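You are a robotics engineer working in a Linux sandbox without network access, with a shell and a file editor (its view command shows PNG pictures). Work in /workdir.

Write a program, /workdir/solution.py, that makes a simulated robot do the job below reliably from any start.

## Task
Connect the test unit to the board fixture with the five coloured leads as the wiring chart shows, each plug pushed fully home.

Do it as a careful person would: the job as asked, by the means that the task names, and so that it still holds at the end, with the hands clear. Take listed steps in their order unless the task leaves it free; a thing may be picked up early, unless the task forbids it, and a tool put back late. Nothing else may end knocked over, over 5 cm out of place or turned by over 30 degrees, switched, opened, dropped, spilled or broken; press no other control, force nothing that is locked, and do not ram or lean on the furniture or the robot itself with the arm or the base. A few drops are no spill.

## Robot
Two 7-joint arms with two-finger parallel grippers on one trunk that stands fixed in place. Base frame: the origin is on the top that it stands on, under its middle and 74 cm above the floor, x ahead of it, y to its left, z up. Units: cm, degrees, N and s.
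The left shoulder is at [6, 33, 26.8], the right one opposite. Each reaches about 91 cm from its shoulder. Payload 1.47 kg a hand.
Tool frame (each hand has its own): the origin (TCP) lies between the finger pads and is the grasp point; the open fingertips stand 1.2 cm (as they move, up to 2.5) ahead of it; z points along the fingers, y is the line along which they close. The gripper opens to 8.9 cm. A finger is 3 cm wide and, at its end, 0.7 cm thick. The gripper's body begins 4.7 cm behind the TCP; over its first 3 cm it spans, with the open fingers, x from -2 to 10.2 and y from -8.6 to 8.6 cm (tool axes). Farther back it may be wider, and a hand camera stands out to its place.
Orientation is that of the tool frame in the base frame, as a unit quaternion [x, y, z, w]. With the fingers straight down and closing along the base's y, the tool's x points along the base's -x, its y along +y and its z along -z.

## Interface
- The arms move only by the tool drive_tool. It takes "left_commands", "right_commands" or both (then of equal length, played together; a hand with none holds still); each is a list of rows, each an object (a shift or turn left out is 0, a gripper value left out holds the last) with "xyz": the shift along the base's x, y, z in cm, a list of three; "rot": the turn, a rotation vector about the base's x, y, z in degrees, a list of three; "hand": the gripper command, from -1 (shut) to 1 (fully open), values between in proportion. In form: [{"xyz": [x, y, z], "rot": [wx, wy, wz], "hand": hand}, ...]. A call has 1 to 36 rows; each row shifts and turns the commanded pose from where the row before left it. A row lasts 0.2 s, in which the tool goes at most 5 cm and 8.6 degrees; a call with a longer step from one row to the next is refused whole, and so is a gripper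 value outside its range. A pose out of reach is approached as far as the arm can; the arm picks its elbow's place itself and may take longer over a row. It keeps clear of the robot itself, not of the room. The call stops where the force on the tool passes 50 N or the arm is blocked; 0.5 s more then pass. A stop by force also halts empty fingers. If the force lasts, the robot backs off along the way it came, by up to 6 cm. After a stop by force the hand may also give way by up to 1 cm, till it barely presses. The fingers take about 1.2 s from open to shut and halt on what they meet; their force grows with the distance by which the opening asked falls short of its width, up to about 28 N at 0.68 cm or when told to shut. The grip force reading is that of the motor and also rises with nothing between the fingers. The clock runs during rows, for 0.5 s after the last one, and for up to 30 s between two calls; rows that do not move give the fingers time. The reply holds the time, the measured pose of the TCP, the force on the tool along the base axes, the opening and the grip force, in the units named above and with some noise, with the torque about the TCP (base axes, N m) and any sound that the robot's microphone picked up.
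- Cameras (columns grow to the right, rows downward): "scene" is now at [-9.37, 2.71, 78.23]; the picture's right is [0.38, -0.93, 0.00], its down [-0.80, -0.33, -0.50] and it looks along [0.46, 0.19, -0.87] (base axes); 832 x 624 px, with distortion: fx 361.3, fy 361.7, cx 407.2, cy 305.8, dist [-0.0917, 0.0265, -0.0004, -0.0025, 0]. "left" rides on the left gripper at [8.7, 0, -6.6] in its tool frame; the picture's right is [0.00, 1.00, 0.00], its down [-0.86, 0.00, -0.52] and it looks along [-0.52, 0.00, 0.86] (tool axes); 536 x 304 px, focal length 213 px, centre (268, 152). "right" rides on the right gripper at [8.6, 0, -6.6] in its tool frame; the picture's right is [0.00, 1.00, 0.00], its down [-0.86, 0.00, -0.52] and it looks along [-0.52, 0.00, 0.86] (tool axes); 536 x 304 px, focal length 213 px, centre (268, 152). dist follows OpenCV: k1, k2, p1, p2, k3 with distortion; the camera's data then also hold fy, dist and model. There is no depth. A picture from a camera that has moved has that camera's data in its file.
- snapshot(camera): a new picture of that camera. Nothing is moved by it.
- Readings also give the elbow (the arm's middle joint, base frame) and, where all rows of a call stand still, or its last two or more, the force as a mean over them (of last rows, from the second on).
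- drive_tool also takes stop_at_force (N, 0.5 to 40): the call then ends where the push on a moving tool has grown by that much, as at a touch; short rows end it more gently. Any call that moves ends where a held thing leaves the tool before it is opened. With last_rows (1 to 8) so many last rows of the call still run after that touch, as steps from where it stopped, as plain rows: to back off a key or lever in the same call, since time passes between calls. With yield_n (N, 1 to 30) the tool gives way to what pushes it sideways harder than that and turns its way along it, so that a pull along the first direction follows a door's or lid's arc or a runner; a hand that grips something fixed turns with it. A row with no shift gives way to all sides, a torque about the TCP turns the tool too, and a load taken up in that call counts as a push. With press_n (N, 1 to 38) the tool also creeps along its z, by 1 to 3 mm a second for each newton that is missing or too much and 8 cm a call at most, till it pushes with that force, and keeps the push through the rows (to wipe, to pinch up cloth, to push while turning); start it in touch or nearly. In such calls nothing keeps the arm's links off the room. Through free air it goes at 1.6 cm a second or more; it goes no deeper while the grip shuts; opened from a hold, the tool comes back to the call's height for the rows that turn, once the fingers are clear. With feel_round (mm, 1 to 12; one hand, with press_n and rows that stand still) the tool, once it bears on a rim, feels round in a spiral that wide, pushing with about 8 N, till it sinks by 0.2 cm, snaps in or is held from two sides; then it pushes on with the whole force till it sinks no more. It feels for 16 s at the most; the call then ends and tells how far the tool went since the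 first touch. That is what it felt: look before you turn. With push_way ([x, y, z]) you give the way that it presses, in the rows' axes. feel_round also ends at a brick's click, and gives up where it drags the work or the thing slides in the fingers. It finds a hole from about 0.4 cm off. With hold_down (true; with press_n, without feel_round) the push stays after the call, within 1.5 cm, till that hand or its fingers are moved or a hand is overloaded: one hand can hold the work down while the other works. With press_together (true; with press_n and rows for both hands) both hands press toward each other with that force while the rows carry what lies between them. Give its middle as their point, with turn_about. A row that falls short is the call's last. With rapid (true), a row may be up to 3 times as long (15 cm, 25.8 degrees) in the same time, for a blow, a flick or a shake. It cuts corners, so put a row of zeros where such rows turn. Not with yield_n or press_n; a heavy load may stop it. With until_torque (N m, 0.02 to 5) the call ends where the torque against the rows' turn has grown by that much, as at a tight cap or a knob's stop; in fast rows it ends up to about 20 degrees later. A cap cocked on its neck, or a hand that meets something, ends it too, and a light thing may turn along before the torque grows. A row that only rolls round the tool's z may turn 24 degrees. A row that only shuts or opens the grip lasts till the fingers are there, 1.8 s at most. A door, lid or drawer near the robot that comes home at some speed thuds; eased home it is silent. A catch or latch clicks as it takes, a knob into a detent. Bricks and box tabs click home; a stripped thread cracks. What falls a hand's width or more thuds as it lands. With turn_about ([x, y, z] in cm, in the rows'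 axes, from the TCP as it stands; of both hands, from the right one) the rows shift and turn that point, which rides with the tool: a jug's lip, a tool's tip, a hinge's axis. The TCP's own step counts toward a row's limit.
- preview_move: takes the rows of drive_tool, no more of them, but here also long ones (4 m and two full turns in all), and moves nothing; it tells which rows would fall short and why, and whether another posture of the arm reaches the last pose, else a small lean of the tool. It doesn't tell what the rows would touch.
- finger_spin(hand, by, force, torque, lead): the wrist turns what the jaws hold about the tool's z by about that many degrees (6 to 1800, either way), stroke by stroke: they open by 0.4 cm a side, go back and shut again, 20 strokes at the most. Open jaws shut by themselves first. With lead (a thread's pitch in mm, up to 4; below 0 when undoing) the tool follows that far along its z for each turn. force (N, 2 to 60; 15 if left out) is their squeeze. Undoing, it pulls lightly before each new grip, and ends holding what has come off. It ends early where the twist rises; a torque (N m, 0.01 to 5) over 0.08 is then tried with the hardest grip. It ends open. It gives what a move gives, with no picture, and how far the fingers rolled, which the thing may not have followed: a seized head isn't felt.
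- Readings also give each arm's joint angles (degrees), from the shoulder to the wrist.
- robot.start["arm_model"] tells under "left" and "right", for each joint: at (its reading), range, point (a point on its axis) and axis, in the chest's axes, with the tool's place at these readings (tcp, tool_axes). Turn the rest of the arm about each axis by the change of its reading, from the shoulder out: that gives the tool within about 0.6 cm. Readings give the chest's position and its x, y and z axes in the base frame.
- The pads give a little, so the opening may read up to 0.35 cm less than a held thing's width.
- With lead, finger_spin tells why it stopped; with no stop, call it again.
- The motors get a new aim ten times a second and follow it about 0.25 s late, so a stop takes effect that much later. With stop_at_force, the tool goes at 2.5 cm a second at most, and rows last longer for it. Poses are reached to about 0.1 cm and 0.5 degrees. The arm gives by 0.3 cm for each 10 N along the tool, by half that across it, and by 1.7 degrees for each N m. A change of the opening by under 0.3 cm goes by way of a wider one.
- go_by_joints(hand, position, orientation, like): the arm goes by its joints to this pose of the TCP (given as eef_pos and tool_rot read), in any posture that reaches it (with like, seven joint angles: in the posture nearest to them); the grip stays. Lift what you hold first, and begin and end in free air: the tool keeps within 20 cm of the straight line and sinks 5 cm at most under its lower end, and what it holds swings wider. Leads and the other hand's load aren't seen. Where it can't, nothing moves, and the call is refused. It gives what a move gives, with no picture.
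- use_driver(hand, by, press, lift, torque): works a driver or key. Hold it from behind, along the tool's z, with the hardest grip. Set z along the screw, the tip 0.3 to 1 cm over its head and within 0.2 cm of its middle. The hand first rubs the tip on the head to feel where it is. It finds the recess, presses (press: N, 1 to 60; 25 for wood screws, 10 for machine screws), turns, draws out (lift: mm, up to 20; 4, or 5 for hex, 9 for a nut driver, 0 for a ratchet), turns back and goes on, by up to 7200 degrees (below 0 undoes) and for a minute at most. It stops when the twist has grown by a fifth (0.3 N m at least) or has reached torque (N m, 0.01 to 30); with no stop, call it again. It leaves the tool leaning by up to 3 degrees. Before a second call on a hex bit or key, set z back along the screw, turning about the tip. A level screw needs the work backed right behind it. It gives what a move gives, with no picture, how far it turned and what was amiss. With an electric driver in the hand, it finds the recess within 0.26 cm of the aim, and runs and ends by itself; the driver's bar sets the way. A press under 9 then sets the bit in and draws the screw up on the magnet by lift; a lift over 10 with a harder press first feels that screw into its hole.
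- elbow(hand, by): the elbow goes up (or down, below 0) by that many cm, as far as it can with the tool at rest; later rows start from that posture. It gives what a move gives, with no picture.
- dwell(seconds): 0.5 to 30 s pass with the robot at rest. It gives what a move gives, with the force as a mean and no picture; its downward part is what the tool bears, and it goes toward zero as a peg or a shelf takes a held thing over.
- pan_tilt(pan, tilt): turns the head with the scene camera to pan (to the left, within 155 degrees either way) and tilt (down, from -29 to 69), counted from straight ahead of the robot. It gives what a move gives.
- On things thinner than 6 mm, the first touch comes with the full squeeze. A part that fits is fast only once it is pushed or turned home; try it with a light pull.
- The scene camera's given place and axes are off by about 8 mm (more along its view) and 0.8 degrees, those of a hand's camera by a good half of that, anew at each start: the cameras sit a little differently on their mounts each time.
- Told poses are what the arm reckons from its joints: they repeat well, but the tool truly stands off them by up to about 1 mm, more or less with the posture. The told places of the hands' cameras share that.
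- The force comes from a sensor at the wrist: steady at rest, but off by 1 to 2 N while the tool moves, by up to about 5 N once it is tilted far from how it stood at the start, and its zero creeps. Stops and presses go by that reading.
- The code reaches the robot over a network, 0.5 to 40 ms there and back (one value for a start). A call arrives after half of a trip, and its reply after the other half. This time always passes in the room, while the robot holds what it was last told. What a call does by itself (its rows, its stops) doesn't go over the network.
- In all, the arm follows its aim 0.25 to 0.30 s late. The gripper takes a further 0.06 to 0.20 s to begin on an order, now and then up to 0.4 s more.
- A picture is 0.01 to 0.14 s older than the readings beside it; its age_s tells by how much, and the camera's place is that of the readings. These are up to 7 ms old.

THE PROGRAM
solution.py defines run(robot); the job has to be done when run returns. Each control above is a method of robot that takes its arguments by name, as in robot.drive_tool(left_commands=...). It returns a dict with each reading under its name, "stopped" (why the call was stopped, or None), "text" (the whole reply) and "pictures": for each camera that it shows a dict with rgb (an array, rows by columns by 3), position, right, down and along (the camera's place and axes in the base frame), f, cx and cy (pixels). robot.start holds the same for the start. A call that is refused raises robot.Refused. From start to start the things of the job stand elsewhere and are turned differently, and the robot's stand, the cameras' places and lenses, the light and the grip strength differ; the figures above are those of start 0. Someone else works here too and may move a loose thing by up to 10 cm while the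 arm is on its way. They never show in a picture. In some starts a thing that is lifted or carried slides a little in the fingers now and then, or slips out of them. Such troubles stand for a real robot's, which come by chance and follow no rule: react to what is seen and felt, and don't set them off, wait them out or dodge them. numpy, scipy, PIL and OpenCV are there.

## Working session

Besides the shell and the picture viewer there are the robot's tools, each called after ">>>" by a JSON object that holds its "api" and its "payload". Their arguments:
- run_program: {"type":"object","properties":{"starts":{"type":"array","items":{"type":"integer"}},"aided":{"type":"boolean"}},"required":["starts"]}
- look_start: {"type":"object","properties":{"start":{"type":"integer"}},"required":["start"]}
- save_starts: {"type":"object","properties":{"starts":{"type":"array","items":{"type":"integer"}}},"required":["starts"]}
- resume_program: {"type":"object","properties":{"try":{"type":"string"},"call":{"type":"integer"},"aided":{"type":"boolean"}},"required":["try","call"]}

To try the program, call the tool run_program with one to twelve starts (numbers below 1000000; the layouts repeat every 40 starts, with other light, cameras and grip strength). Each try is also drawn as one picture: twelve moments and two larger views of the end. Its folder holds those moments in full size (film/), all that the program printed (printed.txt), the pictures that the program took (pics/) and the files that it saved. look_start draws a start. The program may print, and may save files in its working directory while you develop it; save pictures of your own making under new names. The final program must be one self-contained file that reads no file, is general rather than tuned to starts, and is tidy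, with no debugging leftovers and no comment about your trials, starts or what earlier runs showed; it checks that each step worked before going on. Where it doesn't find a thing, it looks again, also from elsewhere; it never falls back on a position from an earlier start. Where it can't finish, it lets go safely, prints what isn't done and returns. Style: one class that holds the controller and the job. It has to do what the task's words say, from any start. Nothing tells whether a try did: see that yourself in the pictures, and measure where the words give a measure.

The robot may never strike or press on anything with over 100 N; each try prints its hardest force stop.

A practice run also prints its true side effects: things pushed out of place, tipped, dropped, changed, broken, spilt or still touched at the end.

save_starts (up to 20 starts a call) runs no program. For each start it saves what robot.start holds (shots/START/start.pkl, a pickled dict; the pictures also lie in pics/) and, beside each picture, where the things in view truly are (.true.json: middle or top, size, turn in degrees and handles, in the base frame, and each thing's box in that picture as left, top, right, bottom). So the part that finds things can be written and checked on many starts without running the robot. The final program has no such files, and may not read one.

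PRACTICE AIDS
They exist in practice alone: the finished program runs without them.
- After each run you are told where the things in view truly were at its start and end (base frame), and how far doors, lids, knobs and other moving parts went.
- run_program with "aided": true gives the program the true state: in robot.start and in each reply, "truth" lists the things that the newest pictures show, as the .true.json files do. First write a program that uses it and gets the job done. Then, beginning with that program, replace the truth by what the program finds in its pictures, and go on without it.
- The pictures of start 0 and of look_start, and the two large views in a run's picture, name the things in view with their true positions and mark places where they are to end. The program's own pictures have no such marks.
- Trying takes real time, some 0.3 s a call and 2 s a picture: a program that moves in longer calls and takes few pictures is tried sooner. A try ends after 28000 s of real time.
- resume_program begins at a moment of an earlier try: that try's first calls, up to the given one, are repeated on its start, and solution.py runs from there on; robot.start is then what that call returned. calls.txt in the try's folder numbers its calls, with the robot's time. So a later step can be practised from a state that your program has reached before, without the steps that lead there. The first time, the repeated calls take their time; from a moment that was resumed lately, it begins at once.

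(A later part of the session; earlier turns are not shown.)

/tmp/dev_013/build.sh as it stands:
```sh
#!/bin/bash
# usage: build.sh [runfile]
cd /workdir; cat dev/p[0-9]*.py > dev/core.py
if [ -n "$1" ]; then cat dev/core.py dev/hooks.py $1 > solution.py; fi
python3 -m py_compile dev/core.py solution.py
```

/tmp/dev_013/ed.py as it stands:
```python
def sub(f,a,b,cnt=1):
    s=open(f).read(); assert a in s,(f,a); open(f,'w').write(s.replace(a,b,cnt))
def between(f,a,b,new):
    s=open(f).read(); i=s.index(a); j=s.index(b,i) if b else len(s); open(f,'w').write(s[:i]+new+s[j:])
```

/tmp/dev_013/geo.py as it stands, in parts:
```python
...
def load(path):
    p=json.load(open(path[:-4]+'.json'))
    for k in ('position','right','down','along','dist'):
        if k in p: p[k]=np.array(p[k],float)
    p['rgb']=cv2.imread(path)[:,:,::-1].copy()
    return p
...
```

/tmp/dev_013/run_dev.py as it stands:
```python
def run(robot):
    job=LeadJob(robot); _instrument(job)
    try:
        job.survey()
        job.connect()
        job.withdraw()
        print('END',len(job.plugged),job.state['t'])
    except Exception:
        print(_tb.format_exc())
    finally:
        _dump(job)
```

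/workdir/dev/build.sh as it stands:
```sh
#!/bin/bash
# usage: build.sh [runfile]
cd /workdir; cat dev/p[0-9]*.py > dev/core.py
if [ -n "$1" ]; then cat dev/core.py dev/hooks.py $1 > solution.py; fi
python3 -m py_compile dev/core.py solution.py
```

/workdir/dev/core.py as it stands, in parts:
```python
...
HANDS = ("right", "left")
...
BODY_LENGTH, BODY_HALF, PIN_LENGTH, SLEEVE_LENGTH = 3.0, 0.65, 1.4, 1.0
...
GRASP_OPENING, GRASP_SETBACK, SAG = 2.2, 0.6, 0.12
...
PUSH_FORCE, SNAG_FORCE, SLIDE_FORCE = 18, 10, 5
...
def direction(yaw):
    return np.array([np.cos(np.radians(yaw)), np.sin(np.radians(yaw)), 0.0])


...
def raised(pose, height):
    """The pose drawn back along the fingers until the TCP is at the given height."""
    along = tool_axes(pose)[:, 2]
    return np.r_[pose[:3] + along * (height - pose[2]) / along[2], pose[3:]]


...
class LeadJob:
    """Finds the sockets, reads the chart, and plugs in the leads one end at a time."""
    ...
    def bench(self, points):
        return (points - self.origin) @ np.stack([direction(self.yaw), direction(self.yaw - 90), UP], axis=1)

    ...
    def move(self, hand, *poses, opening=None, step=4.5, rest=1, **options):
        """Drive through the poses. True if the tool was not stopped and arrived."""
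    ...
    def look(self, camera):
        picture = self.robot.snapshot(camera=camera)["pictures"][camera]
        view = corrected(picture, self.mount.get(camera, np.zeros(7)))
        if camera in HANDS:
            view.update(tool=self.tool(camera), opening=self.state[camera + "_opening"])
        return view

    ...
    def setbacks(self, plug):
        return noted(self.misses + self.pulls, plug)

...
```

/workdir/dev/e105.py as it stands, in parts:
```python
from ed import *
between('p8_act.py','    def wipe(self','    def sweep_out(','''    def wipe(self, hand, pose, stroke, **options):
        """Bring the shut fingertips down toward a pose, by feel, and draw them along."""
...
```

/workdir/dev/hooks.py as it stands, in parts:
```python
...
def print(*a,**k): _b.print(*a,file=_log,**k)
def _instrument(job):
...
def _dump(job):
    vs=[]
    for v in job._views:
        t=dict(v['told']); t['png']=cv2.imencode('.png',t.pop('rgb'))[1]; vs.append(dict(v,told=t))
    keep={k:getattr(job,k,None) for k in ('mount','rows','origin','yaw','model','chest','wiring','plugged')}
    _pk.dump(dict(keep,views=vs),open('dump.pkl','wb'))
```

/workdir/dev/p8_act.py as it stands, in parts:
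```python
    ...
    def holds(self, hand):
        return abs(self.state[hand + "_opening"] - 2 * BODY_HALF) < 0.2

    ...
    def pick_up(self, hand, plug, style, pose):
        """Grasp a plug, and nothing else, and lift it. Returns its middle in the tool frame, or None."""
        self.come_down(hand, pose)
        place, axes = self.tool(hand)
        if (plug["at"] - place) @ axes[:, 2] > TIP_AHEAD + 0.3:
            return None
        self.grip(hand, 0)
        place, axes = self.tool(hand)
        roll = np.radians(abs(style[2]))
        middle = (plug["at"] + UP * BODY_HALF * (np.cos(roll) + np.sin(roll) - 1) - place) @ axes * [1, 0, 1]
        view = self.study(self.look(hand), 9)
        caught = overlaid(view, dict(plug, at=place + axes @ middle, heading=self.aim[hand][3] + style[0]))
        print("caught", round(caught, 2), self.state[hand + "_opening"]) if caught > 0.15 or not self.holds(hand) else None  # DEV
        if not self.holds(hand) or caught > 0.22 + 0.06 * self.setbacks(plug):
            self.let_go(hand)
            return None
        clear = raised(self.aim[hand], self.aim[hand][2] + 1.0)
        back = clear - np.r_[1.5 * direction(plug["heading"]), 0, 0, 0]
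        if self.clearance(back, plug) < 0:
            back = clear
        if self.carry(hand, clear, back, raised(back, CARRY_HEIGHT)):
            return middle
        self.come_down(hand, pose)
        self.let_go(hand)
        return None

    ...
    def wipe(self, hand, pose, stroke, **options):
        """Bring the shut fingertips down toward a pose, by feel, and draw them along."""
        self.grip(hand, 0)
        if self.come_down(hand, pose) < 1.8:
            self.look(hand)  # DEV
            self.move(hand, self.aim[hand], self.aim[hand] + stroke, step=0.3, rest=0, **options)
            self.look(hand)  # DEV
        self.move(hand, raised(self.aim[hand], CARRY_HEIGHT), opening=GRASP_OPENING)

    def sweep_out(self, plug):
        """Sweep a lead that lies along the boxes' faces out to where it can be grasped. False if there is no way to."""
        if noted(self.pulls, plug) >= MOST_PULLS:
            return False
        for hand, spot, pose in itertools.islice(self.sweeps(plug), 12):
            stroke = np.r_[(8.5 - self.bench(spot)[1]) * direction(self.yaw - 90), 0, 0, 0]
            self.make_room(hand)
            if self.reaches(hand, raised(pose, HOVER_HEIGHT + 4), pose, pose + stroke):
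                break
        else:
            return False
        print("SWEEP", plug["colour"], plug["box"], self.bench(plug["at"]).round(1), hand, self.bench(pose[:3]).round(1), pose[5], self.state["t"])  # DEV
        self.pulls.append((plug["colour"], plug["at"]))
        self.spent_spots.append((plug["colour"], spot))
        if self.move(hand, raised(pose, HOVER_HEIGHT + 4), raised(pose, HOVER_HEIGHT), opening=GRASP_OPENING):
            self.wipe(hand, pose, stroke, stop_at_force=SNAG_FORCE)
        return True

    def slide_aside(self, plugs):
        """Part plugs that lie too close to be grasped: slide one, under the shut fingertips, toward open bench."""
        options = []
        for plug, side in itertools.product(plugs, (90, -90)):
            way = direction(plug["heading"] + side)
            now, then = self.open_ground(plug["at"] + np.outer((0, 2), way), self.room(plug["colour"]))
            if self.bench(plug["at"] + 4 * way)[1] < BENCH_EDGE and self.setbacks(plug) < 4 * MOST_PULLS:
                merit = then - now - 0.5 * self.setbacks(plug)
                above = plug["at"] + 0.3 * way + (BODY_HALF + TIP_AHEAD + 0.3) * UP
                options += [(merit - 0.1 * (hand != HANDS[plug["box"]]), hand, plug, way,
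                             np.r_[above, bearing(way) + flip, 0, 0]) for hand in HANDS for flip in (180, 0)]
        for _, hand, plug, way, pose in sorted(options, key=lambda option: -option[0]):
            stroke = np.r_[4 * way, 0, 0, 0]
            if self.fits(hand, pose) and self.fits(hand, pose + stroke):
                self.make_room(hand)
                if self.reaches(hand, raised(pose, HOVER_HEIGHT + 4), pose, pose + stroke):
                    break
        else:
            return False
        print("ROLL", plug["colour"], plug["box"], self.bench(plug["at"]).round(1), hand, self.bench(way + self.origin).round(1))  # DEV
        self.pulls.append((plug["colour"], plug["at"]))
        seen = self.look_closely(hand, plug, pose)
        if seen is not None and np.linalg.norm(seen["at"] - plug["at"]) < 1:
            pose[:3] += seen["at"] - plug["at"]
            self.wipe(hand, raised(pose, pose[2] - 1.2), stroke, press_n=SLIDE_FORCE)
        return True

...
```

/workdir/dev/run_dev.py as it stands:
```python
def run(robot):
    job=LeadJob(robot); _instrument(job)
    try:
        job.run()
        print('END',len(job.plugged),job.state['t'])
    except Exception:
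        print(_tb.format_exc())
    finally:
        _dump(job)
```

View /workdir/view/a.png

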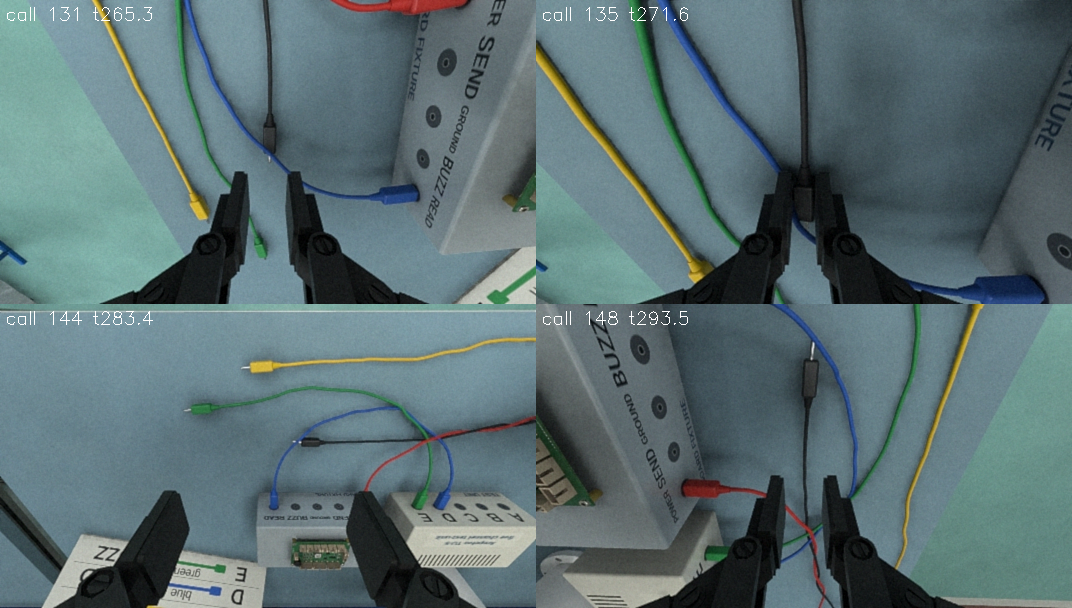

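```bash
cd /workdir && cat > dev/run_roll.py <<'EOF'
def run(robot):
    D=_pk.load(open('/workdir/runs/034_start443/dump.pkl','rb'))
    st=dict(robot.start); st.setdefault('arm_model',{h:{k:v.tolist() for k,v in D['model'][h].items()} for h in HANDS}); 
    robot.start.update(st)
    job=LeadJob(robot); _instrument(job)
    for k in ('mount','rows','origin','yaw','model','chest','wiring'): setattr(job,k,D[k])
    try:
        hand='left'
        way=direction(job.aim[hand][3]+180)
        print(job.bench(way+job.origin), job.bench(job.aim[hand][:3]))
        job.look(hand)
        for i in range(5):
            job.move(hand, job.aim[hand]+np.r_[0.45*way,0,0,0], step=0.15, rest=0, press_n=5)
            job.look(hand)
    except Exception:
        print(_tb.format_exc())
    finally:
        _dump(job)
EOF
dev/build.sh dev/run_roll.py
```

```text
(no output)
```

>>> {"api": "resume_program", "payload": {"try": "033_start443", "call": 207}}

```text
start 443: the program ran to its end; ended at 391 s after 11 calls; force stops 0; side effects: wj red lead a is still touched; picture: runs/038_start443/film.png
truly, at the start (base frame, cm): yellow test lead middle [42.6, 2.2, 0.3]; yellow plug middle [26.2, -15.6, 0.7], turned 93.0 degrees; yellow plug middle [58.9, 20.1, 0.7], turned 26.0 degrees; red test lead middle [32.8, -0.5, 0.3]; red plug middle [19.7, -20.5, 0.7], turned 139.0 degrees; red plug middle [47.5, 18.5, 0.7], turned 43.0 degrees; green test lead middle [41.2, 9.9, 0.4]; green plug middle [26.3, -9.0, 0.7], turned 51.0 degrees; green plug middle [56.0, 28.8, 0.7], turned 94.0 degrees; black test lead middle [23.8, 7.3, 0.3]; black plug middle [6.6, -9.7, 0.7], turned 26.0 degrees; black plug middle [41.0, 24.4, 0.7], turned 50.0 degrees; blue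 test lead middle [29.2, 14.7, 0.3]; blue plug middle [11.7, -2.1, 0.7], turned 16.0 degrees; blue plug middle [46.6, 31.5, 0.7], turned 47.0 degrees; wiring chart middle [44.0, 70.7, 13.3], turned 35.0 degrees
truly, at the end (base frame, cm): yellow test lead middle [36.4, 5.6, 1.4]; yellow plug middle [26.3, -15.4, 0.7], turned 150.0 degrees; yellow plug middle [34.4, 27.4, 4.0], turned 119.0 degrees; red test lead middle [35.3, 4.7, 1.1]; red plug middle [22.7, -13.7, 0.6], turned -46.0 degrees; red plug middle [31.7, 24.7, 4.0], turned 24.0 degrees; green test lead middle [40.9, 17.2, 1.9]; green plug middle [24.7, 17.9, 4.0], turned -81.0 degrees; green plug middle [39.7, 32.8, 4.0], turned 63.0 degrees; black test lead middle [34.4, 12.5, 2.0]; black plug middle [16.6, 9.8, 4.0], turned -108.0 degrees; black plug middle [37.0, 30.2, 4.0], turned -145.0 degrees; blue test lead middle [39.5, 17.7, 1.8]; blue plug middle [22.0, 15.2, 4.0], turned -141.0 degrees; blue plug middle [42.4, 35.5, 4.0], turned -169.0 degrees
```

```bash
cd /workdir && cp dev/final_v3.py solution.py; d=$(ls -d runs/038_*); sed 's/q\[[^]]*\]//' $d/log.txt | cut -c1-200; python3 - <<'EOF'
import glob,cv2,numpy as np
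fs=sorted(glob.glob('/workdir/runs/038_start443/pics/*_left.png'))[-6:]
ims=[cv2.resize(cv2.imread(f)[130:280,170:370],None,fx=2,fy=2) for f in fs]
cv2.imwrite('/workdir/view/a.png',np.vstack([np.hstack(ims[i:i+3]) for i in (0,3)]))
EOF
```

```text
[-0.01393903 -0.99990285  0.        ] [-28.42718518  23.53351169   3.7       ]
  [385.7] l ->[-28.43  23.31   3.71] h-179 e[ 0.16 -0.15  0.01] F[1.2, -1.6, 4.2] o0.0    
  [387.0] l ->[-28.41  22.9    3.71] h-179 e[ 0.04 -0.01  0.  ] F[1.3, -1.5, 4.6] o0.0    
  [388.4] l ->[-28.39  22.35   3.71] h-179 e[-0.05  0.09  0.  ] F[1.3, -1.7, 4.5] o0.0    
  [389.8] l ->[-28.39  21.96   3.71] h-179 e[ 0.04 -0.04  0.  ] F[1.5, -1.5, 4.7] o0.0    
  [391.1] l ->[-28.39  21.52   3.7 ] h-179 e[ 0.01  0.01 -0.01] F[1.3, -1.5, 5.0] o0.0    
```

View /workdir/view/a.png

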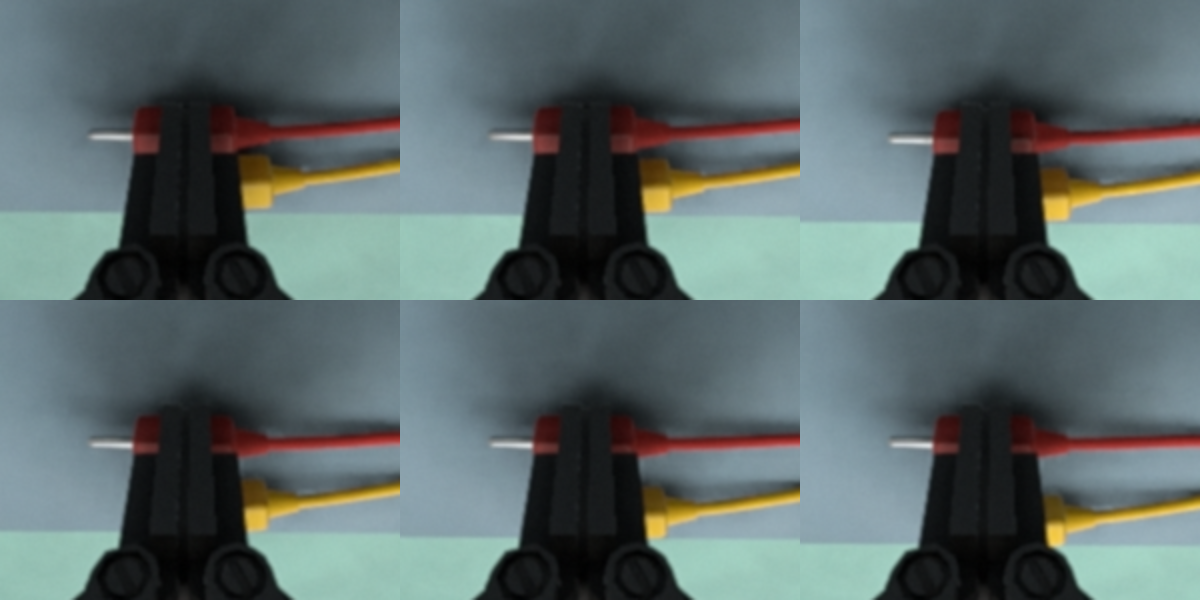

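```bash
cd /workdir && python3 - <<'EOF'
s=open('dev/run_roll.py').read()
i=s.index("        job.look(hand)\n        for i in range(5)"); j=s.index("    except Exception")
s=s[:i]+"        job.move(hand, job.aim[hand], job.aim[hand]+np.r_[4*way,0,0,0], step=0.15, rest=0, press_n=5)\n        job.move(hand, raised(job.aim[hand], 12), opening=GRASP_OPENING)\n        _b.print(open('log.txt').read())\n"+s[j:]
open('dev/run_roll.py','w').write(s)
EOF
dev/build.sh dev/run_roll.py
```

```text
(no output)
```

>>> {"api": "resume_program", "payload": {"try": "033_start443", "call": 207}}

```text
start 443: the program ran to its end; ended at 392 s after 2 calls; force stops 0; side effects: none; picture: runs/039_start443/film.png
truly, at the start (base frame, cm): yellow test lead middle [42.6, 2.2, 0.3]; yellow plug middle [26.2, -15.6, 0.7], turned 93.0 degrees; yellow plug middle [58.9, 20.1, 0.7], turned 26.0 degrees; red test lead middle [32.8, -0.5, 0.3]; red plug middle [19.7, -20.5, 0.7], turned 139.0 degrees; red plug middle [47.5, 18.5, 0.7], turned 43.0 degrees; green test lead middle [41.2, 9.9, 0.4]; green plug middle [26.3, -9.0, 0.7], turned 51.0 degrees; green plug middle [56.0, 28.8, 0.7], turned 94.0 degrees; black test lead middle [23.8, 7.3, 0.3]; black plug middle [6.6, -9.7, 0.7], turned 26.0 degrees; black plug middle [41.0, 24.4, 0.7], turned 50.0 degrees; blue test lead middle [29.2, 14.7, 0.3]; blue plug middle [11.7, -2.1, 0.7], turned 16.0 degrees; blue plug middle [46.6, 31.5, 0.7], turned 47.0 degrees; wiring chart middle [44.0, 70.7, 13.3], turned 35.0 degrees
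truly, at the end (base frame, cm): yellow test lead middle [36.4, 5.6, 1.4]; yellow plug middle [26.3, -15.4, 0.7], turned 150.0 degrees; yellow plug middle [34.4, 27.4, 4.0], turned 119.0 degrees; red test lead middle [34.9, 5.0, 1.1]; red plug middle [21.1, -12.3, 0.7], turned 127.0 degrees; red plug middle [31.7, 24.7, 4.0], turned 22.0 degrees; green test lead middle [40.9, 17.2, 1.9]; green plug middle [24.7, 17.9, 4.0], turned -81.0 degrees; green plug middle [39.7, 32.8, 4.0], turned 63.0 degrees; black test lead middle [34.4, 12.5, 2.0]; black plug middle [16.6, 9.8, 4.0], turned -108.0 degrees; black plug middle [37.0, 30.2, 4.0], turned -145.0 degrees; blue test lead middle [39.5, 17.7, 1.8]; blue plug middle [22.0, 15.2, 4.0], turned -141.0 degrees; blue plug middle [42.4, 35.5, 4.0], turned -169.0 degrees
[-0.01393903 -0.99990285  0.        ] [-28.42718518  23.53351169   3.7       ]
  [390.4] l ->[-28.56  19.8    3.7 ] h-179 e[ 0.13 -0.24  0.  ] F[1.5, -1.6, 4.6] o0.0 q[  43   22   28  128  -18   34 -139]   
  [391.6] l ->[-28.55  19.44  11.63] h-179 e[-0.22  0.21 -0.37] F[-0.3, 0.2, 0.2] o2.2 q[  38   10   34  126   -8   45 -146]
```

>>> {"api": "resume_program", "payload": {"try": "027_start216", "call": 249}}

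```text
start 216: the program ran to its end; ended at 487 s after 2 calls; force stops 0; side effects: none; picture: runs/040_start216/film.png
truly, at the start (base frame, cm): yellow test lead middle [55.4, 18.7, 0.3]; yellow plug middle [37.9, 3.1, 0.7], turned 77.0 degrees; yellow plug middle [71.0, 37.0, 0.7], turned 83.0 degrees; red test lead middle [46.7, 15.6, 0.4]; red plug middle [30.4, -2.1, 0.7], turned 168.0 degrees; red plug middle [64.4, 31.8, 0.7], turned 26.0 degrees; green test lead middle [43.0, 12.3, 0.3]; green plug middle [23.6, -2.2, 0.7], turned 179.0 degrees; green plug middle [63.6, 24.9, 0.7], turned 25.0 degrees; black test lead middle [32.2, 17.1, 0.3]; black plug middle [13.5, 1.7, 0.7], turned 21.0 degrees; black plug middle [50.8, 32.5, 0.7], turned 45.0 degrees; blue test lead middle [28.9, 21.4, 0.3]; blue plug middle [10.3, 5.9, 0.7], turned 12.0 degrees; blue plug middle [47.4, 37.0, 0.7], turned 43.0 degrees; wiring chart middle [48.7, 78.1, 13.3], turned 38.0 degrees
truly, at the end (base frame, cm): yellow test lead middle [46.6, 21.0, 1.4]; yellow plug middle [26.4, 19.6, 4.0], turned -162.0 degrees; yellow plug middle [61.9, 37.4, 0.7], turned -45.0 degrees; red test lead middle [37.8, 14.9, 1.9]; red plug middle [21.0, 14.2, 4.0], turned -67.0 degrees; red plug middle [38.7, 31.9, 4.0], turned -34.0 degrees; green test lead middle [48.1, 21.4, 1.1]; green plug middle [31.7, 24.9, 4.0], turned -135.0 degrees; green plug middle [65.7, 34.5, 0.7], turned 30.0 degrees; black test lead middle [41.5, 19.6, 1.9]; black plug middle [23.7, 16.9, 4.0], turned -142.0 degrees; black plug middle [44.1, 37.3, 4.0], turned -149.0 degrees; blue test lead middle [46.5, 24.7, 1.9]; blue plug middle [29.1, 22.3, 4.0], turned -137.0 degrees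; blue plug middle [49.4, 42.6, 4.0], turned 180.0 degrees
[-0.12100185  0.99265228  0.        ] [35.83552894 15.28191343  3.78      ]
  [485.8] l ->[35.26 19.31  3.75] h-7 e[-0.02 -0.11 -0.03] F[-1.3, 1.3, 4.7] o0.0 q[ -8  38   9  96  -8  46 -48]   
  [487.0] l ->[35.16 19.28 11.83] h-7 e[-0.07 -0.01 -0.17] F[-0.2, 0.0, 0.4] o2.2 q[ -9  31  10  94  -6  56 -49]
```

```bash
cd /workdir && cp dev/final_v3.py solution.py; grep -c "passed its limit" runs/0[12]*/log.txt runs/03[12]*/log.txt | grep -v ":0" | tr '\n' ' '; echo; for f in $(grep -l "passed its limit" runs/01[5-9]*/log.txt runs/02*/log.txt runs/03[12]*/log.txt); do echo == $f; grep -B3 "passed its limit" $f | sed 's/q\[[^]]*\]//' | cut -c1-135; done | head -70
```

```text
runs/010_start5/log.txt:1 runs/010_start8/log.txt:1 runs/012_start2/log.txt:1 runs/013_start3/log.txt:1 runs/021_start126/log.txt:1 runs/027_start216/log.txt:1 
== runs/021_start126/log.txt
closeup green [-10.66  12.67   0.65] 175 0.85 0.0
  [280.8] r ->[-10.    12.68   4.73] h85 e[ 0.01  0.07 -0.04] F[0.3, 0.3, 0.6] o2.24    
  [283.4] r ->[-10.08  12.75   2.99] h85 e[ 0.01 -0.03  0.02] F[-0.2, 0.4, 1.4] o2.24    
  [284.7] r ->[-10.07  12.76   3.03] h84 e[0.01 0.   0.04] F[-1.16, 1.25, 1.4] o1.36  NOT-ARRIVED stopped in row 1 (right hand): the fo
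== runs/027_start216/log.txt
  [476.1] l ->[25.73 15.1  12.  ] h-7 e[0. 0. 0.] F[-0.02, 0.3, 0.21] o0.0    
  [477.7] l ->[25.91 15.17  4.67] h-6 e[ 0.04  0.01 -0.03] F[0.5, 0.1, 0.0] o0.0    
  [479.7] l ->[25.93 15.17  3.79] h-7 e[0.05 0.02 0.89] F[0.0, 0.3, 1.0] o0.0  NOT-ARRIVED stopped in row 7 (left hand): the force on t
  [481.2] l ->[25.84 16.31  3.78] h-7 e[-1.74  2.27  0.29] F[-0.4, -0.2, 1.0] o0.0  NOT-ARRIVED stopped in row 5 (left hand): the force
```

```bash
cd /workdir && python3 - <<'EOF'
import glob,re,collections
H=collections.Counter(); odd=[]
for f in sorted(glob.glob('runs/02[0-9]*/log.txt')+glob.glob('runs/03[124]*/log.txt')):
    L=open(f).read().split('\n')
    for i,l in enumerate(L):
        if l.startswith('HANDLE'):
            blk=[]
            for m in L[i+1:i+14]:
                if m.startswith(('HANDLE','STOCK')): break
                blk.append(m)
            mv=[m for m in blk if m.startswith('  [')]
            os_=[float(re.search(r' o([\d.]+) q',m).group(1)) for m in mv]
            k=next((k for k,o in enumerate(os_) if o<1.9),None)
            if k is None: continue
            o=os_[k]; nxt=mv[k+1] if k+1<len(mv) else ''
            ok='NOT-ARRIVED' not in nxt and k+1<len(os_) and os_[k+1]<1.9
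            H[round(o*50)/50,ok]+=1
            if o>1.33 or not ok: odd.append((f[5:-8],re.search(r'\(.*\)',l).group(0),o,os_[k+1] if k+1<len(os_) else None,'ok' if ok else re.sub(r'.*\): ','',nxt)[:40] if 'NOT' in nxt else 'letgo'))
print(sorted(H.items()))
for x in odd: print(*x)
EOF
```

```text
[((0.0, False), 2), ((1.28, False), 4), ((1.28, True), 269), ((1.3, True), 7), ((1.32, False), 8), ((1.32, True), 511), ((1.36, False), 2), ((1.36, True), 53), ((1.4, False), 2), ((1.4, True), 53), ((1.44, True), 47), ((1.68, False), 1)]
020_start101 (0, 0, 18) 1.44 1.44 ok
020_start106 (0, 0, -18) 1.44 1.4 ok
020_start107 (0, 0, 0) 1.32 2.2 letgo
020_start107 (0, 0, -8) 1.36 1.36 ok
020_start107 (0, 0, 8) 1.36 1.36 ok
020_start80 (0, 0, 18) 1.44 1.44 ok
020_start80 (0, 0, -13) 1.41 1.41 ok
020_start80 (0, 0, 18) 1.44 1.44 ok
020_start81 (0, 0, -18) 1.44 1.41 ok
020_start81 (0, 0, -13) 1.41 1.37 ok
020_start81 (0, 0, -8) 1.37 2.24 letgo
020_start81 (0, 0, 0) 1.29 2.2 letgo
020_start81 (0, 0, 0) 1.33 2.2 letgo
020_start82 (0, -12, 13) 1.44 1.41 ok
020_start82 (0, 0, 13) 1.36 1.36 ok
020_start85 (0, 0, 13) 1.37 1.33 ok
020_start85 (0, 0, -13) 1.4 1.37 ok
020_start85 (0, 0, 13) 1.4 1.37 ok
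020_start86 (0, 0, -18) 1.45 1.39 ok
020_start86 (0, 0, 0) 1.28 2.19 letgo
020_start86 (0, 0, 0) 1.39 1.39 the force on the tool changed by as much
020_start88 (0, 0, -13) 1.36 1.36 ok
020_start95 (0, 0, 0) 1.32 2.21 letgo
020_start95 (0, 0, 0) 1.32 2.21 letgo
020_start95 (0, 0, -8) 1.37 1.32 ok
020_start95 (0, 0, 8) 1.37 1.37 ok
020_start96 (0, 0, 18) 1.45 1.45 ok
020_start96 (0, 0, 0) 1.28 1.33 the force on the tool changed by as much
020_start96 (0, 0, 0) 1.28 2.19 letgo
021_start121 (0, 0, -18) 1.43 1.4 ok
021_start121 (0, 0, 13) 1.4 1.35 ok
021_start121 (0, 0, -13) 1.4 1.35 ok
021_start126 (0, 0, -18) 1.44 1.44 ok
021_start126 (0, 0, 0) 1.36 1.4 the force on the tool changed by as much
021_start129 (0, 0, -13) 1.41 1.36 ok
021_start129 (0, 0, 13) 1.36 1.36 ok
021_start129 (0, 0, 0) 1.31 2.21 letgo
021_start129 (0, 0, 0) 1.31 2.21 letgo
021_start129 (0, 0, 0) 1.31 2.21 letgo
021_start130 (0, 0, 13) 1.39 1.35 ok
021_start135 (0, 0, 8) 1.36 1.36 ok
021_start136 (0, 0, 18) 1.4 1.36 ok
021_start136 (0, 0, 0) 1.4 1.44 ok
021_start137 (0, 0, -18) 1.44 1.4 ok
021_start137 (0, 0, 18) 1.44 1.4 ok
021_start138 (0, 0, -13) 1.41 1.35 ok
021_start148 (0, 0, 18) 1.44 1.4 ok
021_start149 (0, 0, 18) 1.45 1.45 ok
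021_start149 (0, 0, -8) 1.35 1.35 ok
021_start149 (0, 0, -18) 1.45 1.45 ok
021_start149 (0, 0, 13) 1.39 1.35 ok
023_start160 (0, 0, -18) 1.44 1.4 ok
023_start160 (0, 0, 18) 1.4 1.37 ok
023_start160 (0, 0, 0) 1.37 1.3 ok
023_start161 (0, 0, 18) 1.44 1.44 ok
023_start161 (0, 0, -18) 1.41 1.41 ok
023_start161 (0, 0, -18) 1.44 1.44 ok
023_start162 (0, 0, 8) 1.36 1.36 ok
023_start162 (0, 0, -8) 1.36 1.36 ok
023_start163 (0, 0, 13) 1.4 1.4 ok
023_start166 (0, 0, -8) 1.36 1.36 ok
023_start166 (0, 0, -18) 1.44 1.44 ok
023_start167 (0, 0, 13) 1.36 1.36 ok
023_start169 (0, 0, -13) 1.41 1.36 ok
023_start169 (0, 0, 13) 1.41 1.41 ok
023_start173 (0, 0, -13) 1.4 1.36 ok
023_start173 (0, 0, 8) 1.36 1.36 ok
023_start175 (0, 0, -18) 1.45 1.41 ok
023_start175 (0, 0, -13) 1.41 1.32 ok
023_start175 (0, 0, 8) 1.36 1.36 ok
023_start176 (0, 0, -18) 1.44 1.36 ok
023_start176 (0, 0, 13) 1.4 1.36 ok
023_start209 (0, 0, -13) 1.4 1.4 ok
023_start209 (0, 0, 13) 1.4 1.4 ok
023_start209 (0, 0, 0) 1.4 2.18 letgo
025_start32 (0, 0, 13) 1.41 1.41 ok
025_start32 (0, 0, -8) 1.37 1.37 ok
025_start32 (0, 0, 18) 1.37 1.37 ok
025_start32 (0, 0, 8) 1.37 1.37 ok
025_start33 (0, 0, -18) 1.43 1.39 ok
025_start33 (0, 0, -18) 1.43 1.43 ok
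025_start38 (0, 0, -18) 1.44 1.41 ok
026_start169 (0, 0, -13) 1.41 1.36 ok
026_start169 (0, 0, 13) 1.41 1.41 ok
026_start175 (0, 0, 8) 1.36 1.36 ok
026_start32 (0, 0, 13) 1.41 1.37 ok
026_start32 (0, 0, 18) 1.41 1.41 ok
026_start32 (0, 0, -8) 1.37 1.37 ok
026_start32 (0, 0, -8) 1.37 1.37 ok
026_start32 (0, 0, 8) 1.37 1.37 ok
026_start33 (0, 0, -18) 1.43 1.43 ok
026_start33 (0, 0, -8) 1.36 1.36 ok
026_start33 (0, 0, -18) 1.43 1.43 ok
026_start73 (0, 0, -18) 1.41 1.41 ok
027_start113 (0, 0, -18) 1.44 1.44 ok
027_start113 (0, 0, -8) 1.36 1.36 ok
027_start201 (0, 0, 13) 1.4 1.32 ok
027_start201 (0, 0, -18) 1.44 1.4 ok
027_start202 (0, 0, -8) 1.36 1.33 ok
027_start215 (0, 0, -8) 1.68 2.24 letgo
027_start215 (0, 0, -18) 1.45 1.45 ok
027_start215 (0, 0, 8) 1.35 1.35 ok
027_start216 (0, 0, -18) 1.43 1.41 ok
027_start249 (0, 0, -13) 1.4 1.36 ok
027_start249 (0, 0, 13) 1.4 1.4 ok
027_start72 (0, 0, 18) 1.43 1.39 ok
027_start72 (0, 0, 13) 1.39 1.36 ok
027_start72 (0, 0, -13) 1.39 1.36 ok
027_start72 (0, 0, 8) 1.36 1.36 ok
027_start72 (0, 0, -18) 1.43 1.39 ok
027_start73 (0, 0, -18) 1.41 1.41 ok
027_start78 (0, 0, -18) 0.0 2.2 letgo
029_start203 (0, 0, 13) 1.4 1.36 ok
029_start232 (0, 0, 8) 1.36 1.33 ok
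029_start232 (0, 0, 13) 1.36 1.36 ok
029_start232 (0, 0, -13) 1.39 1.36 ok
029_start233 (0, 0, -18) 1.44 1.44 ok
029_start233 (0, 0, -8) 1.36 1.36 ok
029_start238 (0, 0, -18) 0.0 2.2 letgo
029_start238 (0, 0, -13) 1.44 1.36 ok
029_start241 (0, 0, -13) 1.4 1.36 ok
029_start247 (0, 0, 13) 1.35 1.35 ok
029_start255 (0, 0, -8) 1.4 1.36 ok
029_start255 (0, 0, -18) 1.44 1.44 ok
029_start255 (0, 0, 8) 1.36 1.36 ok
029_start256 (0, 0, -18) 1.4 1.4 ok
029_start256 (0, -12, -13) 1.4 1.37 ok
029_start273 (0, 0, -18) 1.44 1.41 ok
029_start273 (0, 0, -8) 1.36 1.31 ok
029_start273 (0, 0, -18) 1.44 1.36 ok
029_start289 (0, 0, -13) 1.4 1.36 ok
029_start289 (0, 0, 13) 1.4 1.4 ok
031_start400 (0, 0, -18) 1.44 1.36 ok
031_start400 (0, 0, 18) 1.4 1.36 ok
031_start400 (0, 0, 0) 1.33 1.29 the force on the tool changed by as much
031_start402 (0, 0, -8) 1.36 1.36 ok
031_start405 (0, 0, 13) 1.4 1.4 ok
031_start406 (0, 0, -18) 1.43 1.41 ok
031_start408 (0, 0, -8) 1.35 1.32 ok
031_start410 (0, 0, -13) 1.36 1.36 ok
031_start410 (0, 0, -18) 1.45 1.45 ok
031_start410 (0, 0, -8) 1.36 1.36 ok
031_start410 (0, 0, 8) 1.36 1.36 ok
031_start410 (0, 0, 13) 1.4 1.4 ok
031_start412 (0, 0, 8) 1.36 1.36 ok
031_start413 (0, 0, -8) 1.35 1.35 ok
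031_start413 (0, 0, 13) 1.35 1.35 ok
031_start417 (0, 0, -18) 1.44 1.44 ok
031_start417 (0, 0, 18) 1.44 1.44 ok
031_start417 (0, 0, 8) 1.36 1.36 ok
032_start419 (0, 0, 8) 1.36 1.36 ok
032_start421 (0, 0, 18) 1.44 1.44 ok
032_start421 (0, 0, 8) 1.36 1.32 ok
032_start422 (0, 0, 18) 1.45 1.45 ok
032_start422 (0, 0, 8) 1.36 1.36 ok
032_start422 (0, 0, 13) 1.4 1.4 ok
032_start423 (0, 0, 13) 1.36 1.36 ok
032_start423 (0, 0, -8) 1.36 1.36 ok
032_start424 (0, 0, -13) 1.41 1.36 ok
032_start424 (0, 0, 18) 1.45 1.41 ok
032_start425 (0, 0, -8) 1.37 1.37 ok
032_start425 (0, 0, -18) 1.44 1.44 ok
032_start425 (0, 0, 13) 1.41 1.37 ok
032_start427 (0, 0, 8) 1.37 1.37 ok
032_start427 (0, 0, -18) 1.43 1.4 ok
032_start428 (0, 0, 18) 1.4 1.4 ok
032_start429 (0, 0, -13) 1.41 1.37 ok
032_start429 (0, 0, 18) 1.41 1.37 ok
032_start429 (0, 0, 13) 1.37 1.37 ok
034_start434 (0, 0, 0) 1.4 1.44 ok
034_start443 (0, 0, 8) 1.36 1.36 ok
034_start443 (0, 0, 13) 1.4 1.36 ok
```

```bash
cd /workdir/dev && cat > e106.py <<'EOF'
from ed import *
sub('p8_act.py','''        print("caught", round(caught, 2), self.state[hand + "_opening"]) if caught > 0.15 or not self.holds(hand) else None  # DEV
        if not self.holds(hand) or caught > 0.22 + 0.06 * self.setbacks(plug):
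''','''        too_wide = self.state[hand + "_opening"] - 2 * BODY_HALF - 0.45 * roll
        print("caught", round(caught, 2), self.state[hand + "_opening"]) if caught > 0.15 or too_wide > 0.05 or not self.holds(hand) else None  # DEV
        if not self.holds(hand) or max(caught - 0.22, too_wide - 0.05) > 0.06 * self.setbacks(plug):
''')
sub('p8_act.py','self.aim[hand] + stroke, step=0.3, rest=0, **options)','self.aim[hand] + stroke, rest=0, **options)')
sub('p8_act.py','stroke, stop_at_force=SNAG_FORCE)','stroke, step=0.3, stop_at_force=SNAG_FORCE)')
sub('p8_act.py','stroke, press_n=SLIDE_FORCE)','stroke, step=0.15, press_n=SLIDE_FORCE)')
EOF
python3 e106.py && ./build.sh dev/run_dev.py
```

```text
(no output)
```

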